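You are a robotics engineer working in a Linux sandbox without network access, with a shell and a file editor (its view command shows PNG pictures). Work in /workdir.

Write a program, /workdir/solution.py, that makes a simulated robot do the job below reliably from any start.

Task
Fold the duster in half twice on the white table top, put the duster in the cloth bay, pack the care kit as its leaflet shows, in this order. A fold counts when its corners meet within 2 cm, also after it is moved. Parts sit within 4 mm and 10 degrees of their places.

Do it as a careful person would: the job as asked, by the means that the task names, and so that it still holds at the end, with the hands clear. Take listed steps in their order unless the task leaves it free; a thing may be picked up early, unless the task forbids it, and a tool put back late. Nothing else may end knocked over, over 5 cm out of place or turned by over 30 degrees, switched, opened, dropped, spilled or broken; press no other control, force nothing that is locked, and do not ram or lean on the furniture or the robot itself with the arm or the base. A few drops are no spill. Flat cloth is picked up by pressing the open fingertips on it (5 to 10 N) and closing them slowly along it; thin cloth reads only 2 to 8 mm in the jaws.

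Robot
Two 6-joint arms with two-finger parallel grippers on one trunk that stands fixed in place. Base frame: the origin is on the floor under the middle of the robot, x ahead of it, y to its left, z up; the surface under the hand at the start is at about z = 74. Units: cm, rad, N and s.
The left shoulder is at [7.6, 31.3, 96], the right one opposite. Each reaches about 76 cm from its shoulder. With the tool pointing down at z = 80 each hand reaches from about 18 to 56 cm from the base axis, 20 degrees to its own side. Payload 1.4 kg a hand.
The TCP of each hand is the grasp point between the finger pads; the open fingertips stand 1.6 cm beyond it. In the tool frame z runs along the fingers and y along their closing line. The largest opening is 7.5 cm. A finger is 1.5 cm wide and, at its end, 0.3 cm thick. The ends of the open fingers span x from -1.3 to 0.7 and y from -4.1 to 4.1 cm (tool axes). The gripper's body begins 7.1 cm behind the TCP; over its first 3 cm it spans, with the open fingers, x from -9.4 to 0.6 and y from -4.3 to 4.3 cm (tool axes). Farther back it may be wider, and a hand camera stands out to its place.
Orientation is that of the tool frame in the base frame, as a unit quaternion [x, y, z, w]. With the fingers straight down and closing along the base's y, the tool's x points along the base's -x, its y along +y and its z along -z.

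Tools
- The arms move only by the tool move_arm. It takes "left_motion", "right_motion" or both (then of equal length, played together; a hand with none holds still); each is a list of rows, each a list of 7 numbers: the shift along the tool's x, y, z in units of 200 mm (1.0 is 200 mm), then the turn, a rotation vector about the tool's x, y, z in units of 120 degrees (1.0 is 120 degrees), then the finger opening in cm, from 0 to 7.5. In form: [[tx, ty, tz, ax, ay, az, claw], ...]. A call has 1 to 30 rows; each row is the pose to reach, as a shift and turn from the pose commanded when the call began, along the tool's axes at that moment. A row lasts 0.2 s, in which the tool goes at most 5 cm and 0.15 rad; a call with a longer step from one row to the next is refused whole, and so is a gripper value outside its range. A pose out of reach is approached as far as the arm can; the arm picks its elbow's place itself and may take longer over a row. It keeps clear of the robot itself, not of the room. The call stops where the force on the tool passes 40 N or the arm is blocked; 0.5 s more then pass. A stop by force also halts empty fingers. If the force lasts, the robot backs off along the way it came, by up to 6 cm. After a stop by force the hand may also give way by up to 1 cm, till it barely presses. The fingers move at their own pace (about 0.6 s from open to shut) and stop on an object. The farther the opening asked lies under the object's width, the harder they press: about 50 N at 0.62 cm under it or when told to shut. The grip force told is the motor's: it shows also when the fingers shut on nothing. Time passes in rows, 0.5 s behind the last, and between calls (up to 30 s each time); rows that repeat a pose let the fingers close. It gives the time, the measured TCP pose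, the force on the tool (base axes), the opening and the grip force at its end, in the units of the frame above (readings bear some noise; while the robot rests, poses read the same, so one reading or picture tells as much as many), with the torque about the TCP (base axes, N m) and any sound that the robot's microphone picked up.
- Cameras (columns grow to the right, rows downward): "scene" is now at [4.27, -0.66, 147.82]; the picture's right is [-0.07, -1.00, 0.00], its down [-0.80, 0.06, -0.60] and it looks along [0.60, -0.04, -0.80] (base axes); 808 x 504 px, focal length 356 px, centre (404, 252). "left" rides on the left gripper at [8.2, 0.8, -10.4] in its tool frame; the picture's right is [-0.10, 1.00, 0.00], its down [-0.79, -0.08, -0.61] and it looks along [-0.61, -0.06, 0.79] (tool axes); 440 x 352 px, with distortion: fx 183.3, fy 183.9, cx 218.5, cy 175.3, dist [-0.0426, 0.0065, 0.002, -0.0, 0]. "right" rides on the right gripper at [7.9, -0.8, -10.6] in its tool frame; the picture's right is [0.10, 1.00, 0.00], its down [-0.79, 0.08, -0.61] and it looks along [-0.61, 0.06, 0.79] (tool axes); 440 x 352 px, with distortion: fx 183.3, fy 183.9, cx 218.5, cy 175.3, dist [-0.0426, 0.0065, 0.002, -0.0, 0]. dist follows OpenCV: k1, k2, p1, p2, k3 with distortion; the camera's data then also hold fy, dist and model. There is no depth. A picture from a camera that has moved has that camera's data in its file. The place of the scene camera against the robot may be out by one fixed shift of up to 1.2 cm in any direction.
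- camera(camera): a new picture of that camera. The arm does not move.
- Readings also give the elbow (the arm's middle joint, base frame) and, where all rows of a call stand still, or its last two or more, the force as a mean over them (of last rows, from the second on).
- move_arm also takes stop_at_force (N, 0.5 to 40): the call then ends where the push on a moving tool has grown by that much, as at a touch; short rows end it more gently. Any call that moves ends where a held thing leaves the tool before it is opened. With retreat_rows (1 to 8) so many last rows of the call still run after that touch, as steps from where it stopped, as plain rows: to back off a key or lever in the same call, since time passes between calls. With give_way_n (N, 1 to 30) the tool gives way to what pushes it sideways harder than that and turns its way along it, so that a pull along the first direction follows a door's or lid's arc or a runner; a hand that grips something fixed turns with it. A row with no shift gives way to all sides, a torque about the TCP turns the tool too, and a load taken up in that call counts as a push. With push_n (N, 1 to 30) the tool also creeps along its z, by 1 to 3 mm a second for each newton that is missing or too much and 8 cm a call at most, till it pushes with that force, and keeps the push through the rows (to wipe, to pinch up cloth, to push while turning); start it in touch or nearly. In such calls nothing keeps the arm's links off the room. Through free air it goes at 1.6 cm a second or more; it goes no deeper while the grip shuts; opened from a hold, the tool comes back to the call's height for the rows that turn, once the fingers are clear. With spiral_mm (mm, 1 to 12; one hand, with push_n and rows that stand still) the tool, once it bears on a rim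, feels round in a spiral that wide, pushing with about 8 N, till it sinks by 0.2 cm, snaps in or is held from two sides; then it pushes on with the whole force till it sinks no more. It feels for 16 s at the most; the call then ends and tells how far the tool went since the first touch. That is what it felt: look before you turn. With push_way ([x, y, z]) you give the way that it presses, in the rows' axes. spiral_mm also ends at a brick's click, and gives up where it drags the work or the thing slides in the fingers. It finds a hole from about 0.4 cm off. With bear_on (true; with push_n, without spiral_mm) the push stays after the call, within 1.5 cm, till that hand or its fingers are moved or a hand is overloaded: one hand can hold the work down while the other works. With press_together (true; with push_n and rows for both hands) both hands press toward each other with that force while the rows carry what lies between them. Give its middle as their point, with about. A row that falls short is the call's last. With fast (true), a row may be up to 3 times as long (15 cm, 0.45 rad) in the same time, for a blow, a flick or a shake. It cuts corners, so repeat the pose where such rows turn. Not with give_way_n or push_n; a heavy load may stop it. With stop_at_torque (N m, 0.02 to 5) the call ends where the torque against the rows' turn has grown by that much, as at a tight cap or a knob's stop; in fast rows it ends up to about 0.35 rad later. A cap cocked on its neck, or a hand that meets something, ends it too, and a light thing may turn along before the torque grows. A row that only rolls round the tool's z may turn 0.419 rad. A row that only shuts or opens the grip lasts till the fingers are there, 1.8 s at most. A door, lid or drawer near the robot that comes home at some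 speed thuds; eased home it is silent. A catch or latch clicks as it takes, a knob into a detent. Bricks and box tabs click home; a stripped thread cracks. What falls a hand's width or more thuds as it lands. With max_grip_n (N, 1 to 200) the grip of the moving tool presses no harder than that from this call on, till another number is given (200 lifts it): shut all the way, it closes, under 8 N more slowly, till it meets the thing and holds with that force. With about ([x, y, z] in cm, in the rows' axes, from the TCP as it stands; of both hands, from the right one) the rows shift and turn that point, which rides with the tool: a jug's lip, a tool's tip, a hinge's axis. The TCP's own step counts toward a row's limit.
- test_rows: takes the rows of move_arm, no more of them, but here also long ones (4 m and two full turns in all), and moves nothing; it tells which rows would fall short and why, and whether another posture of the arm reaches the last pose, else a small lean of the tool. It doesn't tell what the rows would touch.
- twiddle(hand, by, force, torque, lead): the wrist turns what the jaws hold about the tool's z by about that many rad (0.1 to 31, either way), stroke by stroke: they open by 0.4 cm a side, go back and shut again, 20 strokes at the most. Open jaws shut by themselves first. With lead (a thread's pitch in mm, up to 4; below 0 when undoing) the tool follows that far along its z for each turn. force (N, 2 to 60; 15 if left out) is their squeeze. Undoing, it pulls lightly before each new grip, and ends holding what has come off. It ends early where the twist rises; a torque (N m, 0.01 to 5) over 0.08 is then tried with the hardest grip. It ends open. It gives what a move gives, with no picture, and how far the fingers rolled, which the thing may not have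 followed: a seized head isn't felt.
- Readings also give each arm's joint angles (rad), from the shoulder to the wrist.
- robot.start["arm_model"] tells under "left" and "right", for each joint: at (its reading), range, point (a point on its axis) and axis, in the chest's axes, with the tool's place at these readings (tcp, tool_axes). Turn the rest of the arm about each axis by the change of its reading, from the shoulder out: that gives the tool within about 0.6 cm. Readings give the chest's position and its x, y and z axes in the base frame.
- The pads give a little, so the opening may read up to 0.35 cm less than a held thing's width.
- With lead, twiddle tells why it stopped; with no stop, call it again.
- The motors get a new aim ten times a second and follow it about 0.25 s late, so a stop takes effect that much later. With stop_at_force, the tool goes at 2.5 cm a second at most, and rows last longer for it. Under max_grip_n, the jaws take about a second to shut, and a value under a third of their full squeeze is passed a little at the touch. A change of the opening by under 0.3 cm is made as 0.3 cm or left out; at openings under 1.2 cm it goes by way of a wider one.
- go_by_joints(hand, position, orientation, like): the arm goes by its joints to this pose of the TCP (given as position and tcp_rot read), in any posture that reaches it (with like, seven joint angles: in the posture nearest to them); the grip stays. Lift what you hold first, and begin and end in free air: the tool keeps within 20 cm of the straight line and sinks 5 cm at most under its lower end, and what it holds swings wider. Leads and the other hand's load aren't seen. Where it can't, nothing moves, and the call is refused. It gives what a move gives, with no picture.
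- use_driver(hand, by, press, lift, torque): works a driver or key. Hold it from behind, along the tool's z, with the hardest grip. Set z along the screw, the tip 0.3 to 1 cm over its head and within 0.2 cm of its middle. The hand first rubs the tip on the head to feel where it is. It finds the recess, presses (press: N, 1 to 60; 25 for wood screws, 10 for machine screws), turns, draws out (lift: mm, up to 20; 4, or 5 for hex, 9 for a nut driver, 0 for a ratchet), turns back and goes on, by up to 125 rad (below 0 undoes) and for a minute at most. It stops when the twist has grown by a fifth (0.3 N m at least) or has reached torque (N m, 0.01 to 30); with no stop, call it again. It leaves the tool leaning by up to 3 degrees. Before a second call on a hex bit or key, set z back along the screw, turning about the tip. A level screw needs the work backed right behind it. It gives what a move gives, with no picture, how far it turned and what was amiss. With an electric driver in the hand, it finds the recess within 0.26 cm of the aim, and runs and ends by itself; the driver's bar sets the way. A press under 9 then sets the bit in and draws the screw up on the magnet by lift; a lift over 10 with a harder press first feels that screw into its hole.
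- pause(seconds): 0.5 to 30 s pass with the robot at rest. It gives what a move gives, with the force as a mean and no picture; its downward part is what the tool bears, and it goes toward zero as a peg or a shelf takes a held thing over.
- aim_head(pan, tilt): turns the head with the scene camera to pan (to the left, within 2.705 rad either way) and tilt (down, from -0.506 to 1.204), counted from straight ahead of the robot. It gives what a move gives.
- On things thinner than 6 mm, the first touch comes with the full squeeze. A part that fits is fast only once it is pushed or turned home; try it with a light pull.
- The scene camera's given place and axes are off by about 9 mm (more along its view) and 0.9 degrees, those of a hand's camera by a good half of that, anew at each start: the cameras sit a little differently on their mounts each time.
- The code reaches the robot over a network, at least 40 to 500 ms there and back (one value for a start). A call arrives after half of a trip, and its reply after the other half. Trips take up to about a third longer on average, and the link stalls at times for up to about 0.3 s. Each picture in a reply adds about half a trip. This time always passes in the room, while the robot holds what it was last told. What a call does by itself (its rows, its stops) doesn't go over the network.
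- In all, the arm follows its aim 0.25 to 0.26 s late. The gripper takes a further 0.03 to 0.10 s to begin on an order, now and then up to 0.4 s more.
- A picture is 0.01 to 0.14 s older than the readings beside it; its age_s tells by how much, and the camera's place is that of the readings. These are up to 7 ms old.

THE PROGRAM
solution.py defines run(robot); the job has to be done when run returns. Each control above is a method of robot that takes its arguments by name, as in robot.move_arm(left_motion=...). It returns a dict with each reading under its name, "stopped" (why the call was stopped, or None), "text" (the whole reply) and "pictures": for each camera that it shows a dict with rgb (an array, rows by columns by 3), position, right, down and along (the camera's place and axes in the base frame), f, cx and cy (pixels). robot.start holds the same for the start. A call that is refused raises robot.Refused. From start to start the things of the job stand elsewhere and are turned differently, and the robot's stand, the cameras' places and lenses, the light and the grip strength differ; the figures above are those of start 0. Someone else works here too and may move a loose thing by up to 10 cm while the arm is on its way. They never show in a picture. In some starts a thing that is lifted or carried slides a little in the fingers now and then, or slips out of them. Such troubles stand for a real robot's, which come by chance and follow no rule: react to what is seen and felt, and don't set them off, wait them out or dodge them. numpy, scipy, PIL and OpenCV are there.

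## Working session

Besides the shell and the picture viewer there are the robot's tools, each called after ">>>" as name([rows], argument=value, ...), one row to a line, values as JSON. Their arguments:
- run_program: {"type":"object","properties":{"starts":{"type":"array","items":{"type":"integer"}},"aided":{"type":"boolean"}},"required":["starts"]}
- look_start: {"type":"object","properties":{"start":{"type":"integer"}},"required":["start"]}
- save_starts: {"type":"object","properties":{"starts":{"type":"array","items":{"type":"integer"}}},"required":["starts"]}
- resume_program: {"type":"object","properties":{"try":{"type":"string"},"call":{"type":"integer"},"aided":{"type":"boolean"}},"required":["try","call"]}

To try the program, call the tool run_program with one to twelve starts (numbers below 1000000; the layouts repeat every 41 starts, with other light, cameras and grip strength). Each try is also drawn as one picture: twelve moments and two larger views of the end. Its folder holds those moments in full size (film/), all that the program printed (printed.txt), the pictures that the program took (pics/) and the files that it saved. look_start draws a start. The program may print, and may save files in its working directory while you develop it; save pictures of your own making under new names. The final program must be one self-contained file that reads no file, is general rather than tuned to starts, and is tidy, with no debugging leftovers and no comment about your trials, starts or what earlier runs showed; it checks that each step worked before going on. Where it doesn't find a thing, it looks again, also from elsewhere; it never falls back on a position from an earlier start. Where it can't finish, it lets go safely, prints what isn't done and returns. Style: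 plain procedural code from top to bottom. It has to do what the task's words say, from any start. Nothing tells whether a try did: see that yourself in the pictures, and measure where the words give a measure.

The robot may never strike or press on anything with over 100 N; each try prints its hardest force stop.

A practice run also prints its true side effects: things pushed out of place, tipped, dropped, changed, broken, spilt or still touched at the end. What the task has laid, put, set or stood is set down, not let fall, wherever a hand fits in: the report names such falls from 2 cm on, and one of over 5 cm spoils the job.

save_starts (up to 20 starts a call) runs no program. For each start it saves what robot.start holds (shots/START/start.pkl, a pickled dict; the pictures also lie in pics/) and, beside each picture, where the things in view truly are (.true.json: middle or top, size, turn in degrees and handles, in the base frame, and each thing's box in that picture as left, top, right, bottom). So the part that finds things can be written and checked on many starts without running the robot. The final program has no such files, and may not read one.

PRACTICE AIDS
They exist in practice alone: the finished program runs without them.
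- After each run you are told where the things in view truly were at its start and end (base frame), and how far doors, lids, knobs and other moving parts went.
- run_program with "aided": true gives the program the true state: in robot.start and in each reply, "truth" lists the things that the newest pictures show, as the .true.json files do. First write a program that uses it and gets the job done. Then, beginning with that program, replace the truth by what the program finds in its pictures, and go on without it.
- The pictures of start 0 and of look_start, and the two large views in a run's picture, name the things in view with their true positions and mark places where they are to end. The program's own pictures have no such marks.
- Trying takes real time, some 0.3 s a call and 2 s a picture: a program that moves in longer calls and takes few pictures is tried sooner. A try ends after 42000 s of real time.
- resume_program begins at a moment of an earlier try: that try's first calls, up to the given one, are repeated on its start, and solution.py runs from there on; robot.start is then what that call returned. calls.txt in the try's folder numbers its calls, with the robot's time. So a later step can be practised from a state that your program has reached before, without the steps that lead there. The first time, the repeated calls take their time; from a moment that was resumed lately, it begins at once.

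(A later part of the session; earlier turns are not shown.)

```bash
cd /workdir; awk '$1>425 && $1<476' runs/024_start3/log.txt | grep -E "in hand|servo|entered|look|gripped" | sed -E 's/\[38.*$//' | cut -c1-170; ls runs/024_start3 | grep brown_servo | head -12 | tr '\n' ' '
```

```text
 425.7 look brown 0.81 [-0.95  1.15 -0.  ] [25.9, -12.5, 77.0]
 428.7 look brown 0.82 [ 0.09 -0.14 -0.  ] [25.9, -12.5, 77.0]
 430.8 gripped right p [ 25.87 -12.54  79.56] aim [ 25.92 -12.61  79.52] F [-1.6, 0.2, 0.5] T [-0.02, 0.02, 0.02] gap 1.81 52.3 None
 430.8 in hand 0.77 [-0.29 -0.    2.58] [0. 0. 0.] [0. 0. 0.]
 438.1 in hand 0.61 [-0.29 -0.    2.58] [0. 0. 0.] [0. 0. 0.]
 438.1 servo brown [ 0.39 -0.71 -1.55] [ 8.21  8.75 -0.54] caddy [-0.08 -0.18 -0.45] err [-0.06  0.04 -0.56] 
 439.8 in hand 0.37 [-0.29 -0.    2.58] [0. 0. 0.] [0. 0. 0.]
 439.8 servo brown [-0.04  0.24  0.13] [ 0.36 -0.02  0.78] caddy [-0.26  0.17 -0.42] err [-0.22  0.22 -0.65] 
 441.0 in hand 0.29 [-0.29 -0.    2.58] [-0.19  0.01 -0.39] [-0.   -0.9   0.03]
 441.0 servo brown [-0.11  0.29 -0.29] [ 0.92 -0.06  0.26] caddy [-0.25  0.15 -0.45] err [-0.3   0.37 -1.01] 
 442.1 in hand 0.37 [-0.48  0.01  2.18] [0. 0. 0.] [0. 0. 0.]
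 442.1 servo brown [-0.19  0.2  -0.12] [ 0.44 -0.05 -0.83] caddy [-0.26 -0.08 -0.32] err [-0.3   0.16 -0.91] 
 446.9 entered [1 1] 2.27 right p [ 23.3  -49.2   82.56] aim [ 23.06 -48.81  80.14] F [-2.3, -0.7, 22.9] T [0.0, 0.18, -0.04] gap 1.81 52.1 None
 448.0 in hand 0.19 [-0.48  0.01  2.18] [0. 0. 0.] [0. 0. 0.]
 448.0 servo brown [ 0.1  -1.14 -0.49] [ 7.55 -9.46 -0.2 ] caddy [-0.04 -0.23 -0.34] err [-0.07  0.16 -0.92] 
 449.4 in hand 0.51 [-0.48  0.01  2.18] [0. 0. 0.] [0. 0. 0.]
 449.4 servo brown [-0.31  0.19 -0.51] [0.96 0.09 1.08] caddy [-0.03 -0.03 -0.16] err [-0.02  0.42 -0.76] 
 450.6 in hand 0.45 [-0.48  0.01  2.18] [ 0.03 -0.   -0.26] [ 0.   -0.25 -0.03]
 450.6 servo brown [ 0.01  0.2  -0.38] [ 0.53  0.52 -0.1 ] caddy [ 0.01 -0.09 -0.34] err [ 0.05  0.32 -1.15] 
 451.7 in hand 0.50 [-0.46  0.    1.93] [0. 0. 0.] [0. 0. 0.]
 451.7 servo brown [0.02 0.16 0.06] [0.2  0.51 0.21] caddy [0.05 0.02 0.1 ] err [ 0.13  0.37 -0.71] 
 455.7 entered [ 1 -1] 2.09 right p [ 23.81 -49.39  82.52] aim [ 23.56 -49.22  80.17] F [-2.2, 0.2, 21.8] T [-0.14, -0.07, -0.02] gap 1.81 51.7 None
 456.8 in hand 0.24 [-0.46  0.    1.93] [-0.54 -0.   -0.53] [-0.   -3.83 -0.  ]
 456.8 servo brown [ 0.52 -0.47 -1.46] [11.08  8.   -0.99] caddy [ 0.01 -0.2  -0.26] err [-0.1   0.62 -1.65] 
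 458.1 in hand 0.35 [-1.    0.    1.39] [ 0.32  0.   -0.14] [-0.   3.2  0. ]
 458.1 servo brown [-0.53  0.59 -1.01] [-1.83  0.67  0.21] caddy [-0.26 -0.04 -0.33] err [-0.33  0.47 -1.75] 
 459.3 in hand 0.42 [-0.68  0.01  1.25] [ 0.44 -0.01  0.15] [ 0.   -0.72 -0.02]
 459.3 servo brown [-0.34 -0.08 -1.04] [1.23 1.52 0.88] caddy [-0.18  0.02 -0.58] err [-0.36  0.19 -1.83] 
 460.7 in hand 0.53 [-0.24  0.    1.41] [0. 0. 0.] [0. 0. 0.]
 460.7 servo brown [-0.23 -0.04 -0.49] [0.31 0.93 0.39] caddy [-0.05  0.01 -0.17] err [-0.16  0.17 -1.29] 
 465.6 entered [1 1] 2.36 right p [ 23.21 -49.08  82.08] aim [ 22.95 -49.2   78.33] F [-1.7, -1.1, 34.1] T [0.28, 0.41, 0.03] gap 1.81 52.3 None
 466.6 in hand 0.33 [-0.24  0.    1.41] [-0.13  0.01 -0.05] [  0.   -13.11   0.01]
 466.6 servo brown [-0.36 -0.96 -1.13] [20.71 -8.49  0.65] caddy [-0.01 -0.03 -0.36] err [-0.11  0.17 -1.77] 
 468.2 in hand 0.49 [-0.37  0.01  1.36] [0. 0. 0.] [0. 0. 0.]
 468.2 servo brown [ 0.08  1.02 -0.54] [ 1.87 -0.18 -0.54] caddy [-0.05  0.05 -0.2 ] err [ 0.05  0.44 -1.49] 
 469.4 in hand 0.41 [-0.37  0.01  1.36] [0. 0. 0.] [0. 0. 0.]
 469.4 servo brown [ 0.21  0.84 -0.19] [ 1.34 -0.47  0.43] caddy [0.04 0.21 0.03] err [ 0.17  0.59 -1.17] 
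 470.7 in hand 0.40 [-0.37  0.01  1.36] [0. 0. 0.] [0. 0. 0.]
 470.7 servo brown [ 0.26  0.77 -0.15] [ 1.72 -0.16  0.56] caddy [0.03 0.28 0.04] err [ 0.09  0.57 -1.15] 
 475.5 entered [ 1 -1] 2.28 right p [ 23.69 -49.72  82.22] aim [ 23.95 -48.13  79.25] F [-4.8, -7.0, 24.5] T [0.0, 0.07, -0.07] gap 1.81 51.8 None
s047_brown_servo.png s048_brown_servo.png s049_brown_servo.png s050_brown_servo.png s051_brown_servo.png s052_brown_servo.png s053_brown_servo.png s054_brown_servo.png s055_brown_servo.png s056_brown_servo.png s057_brown_servo.png s058_brown_servo.png 
```

```bash
cd /workdir; ls; ls dev; wc -l dev/*.py | tail -50; cat dev/a_core.py
```

```text
dev
mont.py
pics
runs
shots
solution.py
start0
summ.py
summ2.py
t1.py
a_core.py
b_cal.py
c_see.py
cl0.py
cl1.py
cl2.py
core0.py
core1.py
crop.py
d_parts.py
dbg0.py
dbg1.py
dbg2.py
dz.py
e1.py
e10.py
e11.py
e2.py
e3.py
e4.py
e5.py
e6.py
e7.py
e8.py
e9.py
k1.py
k10.py
k11.py
k12.py
k2.py
k3.py
k4.py
k5.py
k6.py
k7.py
k8.py
k9.py
m16.py
p1.py
p2.py
p3.py
p4.py
p5.py
p6.py
p7.py
show.py
sum.sh
t2.py
t3.py
t4.py
t5.py
t6.py
t7.py
t8.py
t9.py
t_ik.py
vis0.py
zoom.py
    11 dev/crop.py
   643 dev/d_parts.py
    32 dev/dbg0.py
    39 dev/dbg1.py
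    44 dev/dbg2.py
     7 dev/dz.py
    37 dev/e1.py
    18 dev/e10.py
    18 dev/e11.py
    14 dev/e2.py
     8 dev/e3.py
     7 dev/e4.py
    27 dev/e5.py
    21 dev/e6.py
    31 dev/e7.py
    18 dev/e8.py
    29 dev/e9.py
    29 dev/k1.py
    16 dev/k10.py
    26 dev/k11.py
    23 dev/k12.py
    75 dev/k2.py
    17 dev/k3.py
    15 dev/k4.py
    30 dev/k5.py
    36 dev/k6.py
    43 dev/k7.py
    30 dev/k8.py
    49 dev/k9.py
    11 dev/m16.py
    20 dev/p1.py
    44 dev/p2.py
    19 dev/p3.py
     9 dev/p4.py
    12 dev/p5.py
    20 dev/p6.py
    28 dev/p7.py
    19 dev/show.py
    19 dev/t2.py
    70 dev/t3.py
    39 dev/t4.py
    20 dev/t5.py
    42 dev/t6.py
    23 dev/t7.py
    20 dev/t8.py
    13 dev/t9.py
     5 dev/t_ik.py
    37 dev/vis0.py
     9 dev/zoom.py
  3507 total
"""Folds the duster twice, puts it in the cloth bay and packs the care kit."""
import math
import re

import cv2
import numpy as np
from scipy.optimize import linear_sum_assignment
from scipy.spatial.transform import Rotation

# Lengths are in cm and angles in rad. Poses are (position, axes) in the base frame, corrected by the calibration.
TABLE_Z = 74.0
OPEN = 7.5
UP = np.array([0.0, 0.0, 1.0])
SIDE = {"left": 1.0, "right": -1.0}
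TIP = np.array([0.0, 0.0, 1.6])
FINGERS_DOWN = np.diag([-1.0, 1.0, -1.0])

# The arms' build: a yaw joint on a column, three pitch joints, a side joint and a roll joint.
# The columns stand on a plate, given by its front left top corner.
BASE = {"left": np.array([6.0, 30.0, 96.0]), "right": np.array([6.0, -30.0, 96.0])}
PLATE = np.array([16.3, 46.0, 86.0])
WRIST_IN_TOOL = np.array([-4.4, 0.0, -16.64])
UPPER, FORE, WRIST_LINK, SHOULDER_OUT, FORE_BEND = 26.4, 25.22, 7.39, 2.0, 0.2404
LOW = np.array([-2.58, -1.53, 0.55, -1.535, -1.535, -2.059])
HIGH = np.array([2.58, 2.05, 3.054, 1.535, 1.535, 2.059])

S = {}


class Failed(Exception):
    """A step could not be done."""


# ---------------------------------------------------------------- geometry

def rot(v):
    return cv2.Rodrigues(np.array(v, float))[0]


def rotvec(m):
    return Rotation.from_matrix(m).as_rotvec()


def norm(v):
    return float(np.linalg.norm(v))


def unit(v):
    v = np.asarray(v, float)
    return v / (np.linalg.norm(v, axis=-1, keepdims=True) + 1e-12)


def wrap(angle, period=2 * math.pi):
    return (angle + period / 2) % period - period / 2


def at(xy, z):
    return np.array([xy[0], xy[1], z], float)


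def heading(angle):
    return np.array([math.cos(angle), math.sin(angle)])


def angle_of(v):
    return math.atan2(v[1], v[0])


def left_of(v):
    return np.array([-v[1], v[0]])


def chain(a, b):
    return a[0] + a[1] @ b[0], a[1] @ b[1]


def inverse(a):
    return -a[1].T @ a[0], a[1].T


def raised(pose, height):
    return pose[0] + UP * height, pose[1]


def turned(pose, angle):
    return pose[0], pose[1] @ rot([0, 0, angle])


def nudged(pose, change):
    return pose[0] + change[:3], rot(change[3:6]) @ pose[1]


def robust_fit(errors, x, spread, scales):
    """Finds the x near zero (within about spread) that makes most of the errors small; scales narrow down."""
    x, spread = np.array(x, float), np.asarray(spread, float)
    for scale in scales:
        error = errors(x)
        slope = np.stack([(errors(x + 1e-5 * step) - error) / 1e-5 for step in np.eye(len(x))], 1)
        change = np.zeros(len(x))
        for _ in range(6):
            weighted = slope.T / (scale ** 2 + (error + slope @ change) ** 2)
            change = -np.linalg.solve(weighted @ slope + np.diag(spread ** -2), weighted @ error + x / spread ** 2)
        x += change
    return x


# ---------------------------------------------------------------- the arms' kinematics

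def tool(yaw=0.0, pitch=0.0, roll=0.0):
    """Fingers down, then leaning towards the heading yaw by pitch; they close across that heading."""
    return rot([0, 0, yaw]) @ rot([0, -pitch, 0]) @ rot([roll, 0, 0]) @ FINGERS_DOWN


def bearing(hand, p):
    return angle_of(np.asarray(p, float)[:2] - BASE[hand][:2])


def wrist_axes(angles):
    return rot([0, angles[0] - math.pi, 0]) @ rot([angles[1], 0, 0]) @ FINGERS_DOWN @ rot([0, 0, angles[2]])


def wrist_angles(hand, p, R):
    local = rot([0, 0, -bearing(hand, p + R @ WRIST_IN_TOOL)]) @ R
    z = local[:, 2]
    link = unit([z[0], 0, z[2]])
    x = np.array([link[2], 0, -link[0]])
    return np.array([math.atan2(link[0], link[2]) % (2 * math.pi), math.asin(np.clip(z[1], -1, 1)),
                     math.atan2(np.cross(x, local[:, 0]) @ z, x @ local[:, 0])])


def wrist_pose(hand, p, angles):
    local = wrist_axes(angles)
    across = -(local @ WRIST_IN_TOOL)[1] / max(norm((p - BASE[hand])[:2]), 1e-6)
    return rot([0, 0, bearing(hand, p) - math.asin(np.clip(across, -1, 1))]) @ local


def joints_for(hand, p, R):
    w = p + R @ WRIST_IN_TOOL - BASE[hand]
    aim, side, roll = wrist_angles(hand, p, R)
    out = norm(w[:2]) - WRIST_LINK * math.sin(aim) - SHOULDER_OUT
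    high = w[2] - WRIST_LINK * math.cos(aim)
    bend = math.acos(np.clip((out ** 2 + high ** 2 - UPPER ** 2 - FORE ** 2) / (2 * UPPER * FORE), -1, 1))
    shoulder = math.atan2(out, high) - math.atan2(FORE * math.sin(bend), UPPER + FORE * math.cos(bend))
    elbow = bend + FORE_BEND
    return np.array([angle_of(w), shoulder, elbow, wrap(aim - shoulder - elbow), side, roll])


def pose_for(hand, q):
    links = ((UPPER, q[1]), (FORE, q[1] + q[2] - FORE_BEND), (WRIST_LINK, q[1] + q[2] + q[3]))
    wrist = [SHOULDER_OUT + sum(size * math.sin(a) for size, a in links), 0,
             sum(size * math.cos(a) for size, a in links)]
    turn = rot([0, 0, q[0]])
    R = turn @ wrist_axes([q[1] + q[2] + q[3], q[4], q[5]])
    return BASE[hand] + turn @ wrist - R @ WRIST_IN_TOOL, R


def true_pose(hand, read):
    """Where the tool really is when the motors read this pose."""
    fix = S["fix"][hand]
    return chain(chain(fix["base"], pose_for(hand, joints_for(hand, *read) + fix["joints"])), fix["tool"])


def motor_joints(hand, p, R):
    fix = S["fix"][hand]
    return joints_for(hand, *chain(chain(inverse(fix["base"]), (p, R)), inverse(fix["tool"]))) - fix["joints"]


def margin(hand, p, R):
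    """How far the nearest joint is from its limit at this pose; below zero it is out of reach."""
    q = motor_joints(hand, p, R)
    return float(min((q - LOW).min(), (HIGH - q).min()))


# ---------------------------------------------------------------- moving

def note(reply):
    S["last"] = reply
    for hand in SIDE:
        S["read"][hand] = (np.array(reply[hand + "_position"], float),
                           Rotation.from_quat(reply[hand + "_tcp_rot"]).as_matrix())
        S["pose"][hand] = true_pose(hand, S["read"][hand])
    return reply


def resync(*hands):
    """Takes the pose that a hand has reached as the one commanded."""
    for hand in hands:
        S["sent"][hand], S["aim"][hand] = S["read"][hand], S["pose"][hand]


def gap(hand):
    return S["last"][hand + "_finger_gap"]


def row_of(step, opening):
    return [float(v) for v in (*step[0] / 20, *rotvec(step[1]) / math.radians(120), opening)]


def play(frames, **options):
    """Runs rows given as {hand: (position, axes, opening)}; tells whether all of them ran in full."""
    for first in range(0, len(frames), 30):
        chunk = frames[first:first + 30]
        motions, sent = {}, {}
        for hand in chunk[0]:
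            motions[hand + "_motion"] = []
            for p, R, opening in (frame[hand] for frame in chunk):
                sent[hand] = pose_for(hand, motor_joints(hand, p, R))
                motions[hand + "_motion"].append(row_of(chain(inverse(S["sent"][hand]), sent[hand]), opening))
        reply = note(S["robot"].move_arm(**motions, **options))
        whole = not reply["stopped"] and "hand out of reach" not in reply["text"]
        for hand, (p, R, opening) in chunk[-1].items():
            S["grip"][hand], S["sent"][hand], S["aim"][hand] = opening, sent[hand], (p, R)
            if not whole or "push_n" in options or norm(p - S["pose"][hand][0]) > 6:
                resync(hand)
        if not whole:
            print("   PLAY", reply["stopped"], [l for l in reply["text"].split("\n") if "out of reach" in l])  # DEV
            return False
    return True


def rows_through(frames, step=4.6):
    """Fills in rows between frames so that no hand passes the limits of a row."""
    last = {hand: S["aim"][hand] for hand in frames[0]}
    rows = []
    for frame in frames:
        turns = {hand: rotvec(last[hand][1].T @ frame[hand][1]) for hand in frame}
        count = max(1, *(math.ceil(max(norm(frame[hand][0] - last[hand][0]) / step, norm(turns[hand]) / 0.135))
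                         for hand in frame))
        for share in np.arange(1, count + 1) / count:
            rows.append({hand: (last[hand][0] + (p - last[hand][0]) * share,
                                last[hand][1] @ rot(turns[hand] * share), opening)
                         for hand, (p, _, opening) in frame.items()})
        last = {hand: frame[hand][:2] for hand in frame}
    return rows


def reachable_pose(hand, p, angles):
    """The pose with these wrist angles, the fingers leaning outwards as much as the reach needs."""
    for lean in np.arange(0, 1.5, 0.02):
        R = wrist_pose(hand, p, angles - [lean, 0, 0])
        if margin(hand, p, R) > 0.02:
            return R
    return wrist_pose(hand, p, angles)


def frames_along(ways, step=4.0):
    """Frames that take each hand through its list of (position, axes); the hands pass their way points together."""
    last = {hand: (S["aim"][hand][0], wrist_angles(hand, *S["aim"][hand])) for hand in ways}
    frames = []
    for goals in zip(*ways.values()):
        goals = {hand: (p, wrist_angles(hand, p, R)) for hand, (p, R) in zip(ways, goals)}
        count = max(1, *(math.ceil(max(norm(p - last[hand][0]) / step, np.abs(a - last[hand][1]).max() / 0.115))
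                         for hand, (p, a) in goals.items()))
        for share in np.arange(1, count + 1) / count:
            frame = {}
            for hand, (p, angles) in goals.items():
                p0, angles0 = last[hand]
                between = p0 + (p - p0) * share
                frame[hand] = (between, reachable_pose(hand, between, angles0 + (angles - angles0) * share),
                               S["grip"][hand])
            frames.append(frame)
        last = goals
    return frames


def travel(ways, step=4.0, **options):
    return play(rows_through(frames_along(ways, step)), **options)


def accepted(hand, poses):
    """Asks the robot whether the hand could take the last two of these poses without meeting the robot itself."""
    steps = (chain(inverse(S["sent"][hand]), pose_for(hand, motor_joints(hand, *pose))) for pose in poses)
    text = S["robot"].test_rows(**{hand + "_motion": [row_of(step, S["grip"][hand]) for step in steps]})["text"]
    short = re.search(r"fall short: row ([\d, ]+)", text)
    return not short or max(int(row) for row in re.findall(r"\d+", short.group(1))) < len(poses) - 1


def has_room(hand, pose, spare=0.7):
    """Whether the hand keeps clear of the robot's own body at this pose, with some room to spare."""
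    p, R = pose
    return p[0] > 30 or accepted(hand, [(p + [10, 0, 8], R), (p + [0, 0, 3], R), (p - [spare, 0, 0], R)])


def with_room(hand, pose):
    """The same pose, moved as far ahead as it takes to clear the robot's own body."""
    return next(moved for moved in ((pose[0] + [ahead, 0, 0], pose[1]) for ahead in range(0, 32, 2))
                if has_room(hand, moved))


def straight(hand, p, R=None, step=3.0, rest=0, **options):
    """Moves in a straight line without changing the lean for the sake of reach."""
    frame = {hand: (np.asarray(p, float), S["aim"][hand][1] if R is None else R, S["grip"][hand])}
    return play(rows_through([frame], step) + [frame] * rest, **options)


def set_grip(hands, openings, **options):
    return play([{hand: (*S["aim"][hand], opening) for hand in hands} for opening in openings], **options)


def park(*hands):
    """Lifts the hands and takes them to the sides, out of the scene camera's way."""
    ways = {}
    for hand in hands:
        p, R = S["aim"][hand]
        rest = (np.array([22.0, 52.0 * SIDE[hand], 100.0]), tool(0.9 * SIDE[hand], 0.1))
        if norm(p - rest[0]) > 3:
            up = with_room(hand, (at(p, max(p[2], 94.0)), R))
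            ways[hand] = [up, (np.array([max(up[0][0], 30.0), up[0][1], up[0][2]]), R) if abs(p[1]) < 44 else up, rest]
    if ways and not travel(ways):
        for hand, way in ways.items():
            travel({hand: [(S["aim"][hand][0] + [6, 0, 3], S["aim"][hand][1]), way[-1]]})


# ---------------------------------------------------------------- cameras

def camera_of(shot):
    axes = np.array([shot["right"], shot["down"], shot["along"]], float).T
    return {"pose": (np.array(shot["position"], float), Rotation.from_matrix(axes).as_matrix()),
            "f": np.array([shot["f"], shot.get("fy", shot["f"])], float),
            "c": np.array([shot["cx"], shot["cy"]], float),
            "dist": np.array(shot.get("dist", np.zeros(5)), float), "rgb": np.asarray(shot["rgb"], np.uint8)}


def raw_picture(name):
    reply = S["robot"].camera(camera=name)
    S["truth"] = {t["name"]: t for t in reply.get("truth", [])}  # DEV
    return dict(camera_of(reply["pictures"][name]), name=name, gap=gap(name) if name in SIDE else None)


def calibrated(cam):
    """The same picture with the camera's true pose; of a hand's camera also with the tool's pose at that moment."""
    fix = S["fix"][cam["name"]]
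    if cam["name"] == "scene":
        return dict(cam, pose=nudged(cam["pose"], fix))
    held_at = true_pose(cam["name"], chain(cam["pose"], inverse(fix["told mount"])))
    return dict(cam, pose=chain(held_at, fix["mount"]), tool=held_at)


def picture(name):
    return calibrated(raw_picture(name))


def distort(xy, k):
    x, y = xy[..., 0], xy[..., 1]
    r2 = np.minimum(x * x + y * y, 3.5)
    radial = 1 + r2 * (k[0] + r2 * (k[1] + r2 * k[4]))
    return np.stack([x * radial + 2 * k[2] * x * y + k[3] * (r2 + 2 * x * x),
                     y * radial + k[2] * (r2 + 2 * y * y) + 2 * k[3] * x * y], -1)


def project(cam, points):
    q = (np.asarray(points, float) - cam["pose"][0]) @ cam["pose"][1]
    return distort(q[..., :2] / np.maximum(q[..., 2:], 0.01), cam["dist"]) * cam["f"] + cam["c"]


def sights(cam, pixels):
    """The unit rays through these pixels in the camera's own axes."""
    seen = (np.asarray(pixels, float) - cam["c"]) / cam["f"]
    xy = seen.copy()
    for _ in range(8):
        xy += seen - distort(xy, cam["dist"])
    return unit(np.concatenate([xy, np.ones_like(xy[..., :1])], -1))


def on_plane(cam, pixels, z):
    p, R = cam["pose"]
    rays = sights(cam, pixels) @ R.T
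    return p + rays * ((z - p[2]) / np.minimum(rays[..., 2], -1e-3))[..., None]


def sample(image, pixels, outside=None):
    """The image's values at these pixels; beyond its border outside, or else the border's."""
    pixels = np.clip(pixels, -1e4, 1e4).astype(np.float32)
    flat = pixels.reshape(-1, 2)
    padded = np.zeros((-(-len(flat) // 256) * 256, 2), np.float32)
    padded[:len(flat)] = flat
    border = cv2.BORDER_REPLICATE if outside is None else cv2.BORDER_CONSTANT
    values = cv2.remap(image, padded.reshape(-1, 256, 2), None, cv2.INTER_LINEAR, borderMode=border,
                       borderValue=[outside or 0] * 4)
    return values.reshape(-1, *image.shape[2:])[:len(flat)].reshape(pixels.shape[:-1] + image.shape[2:])
```

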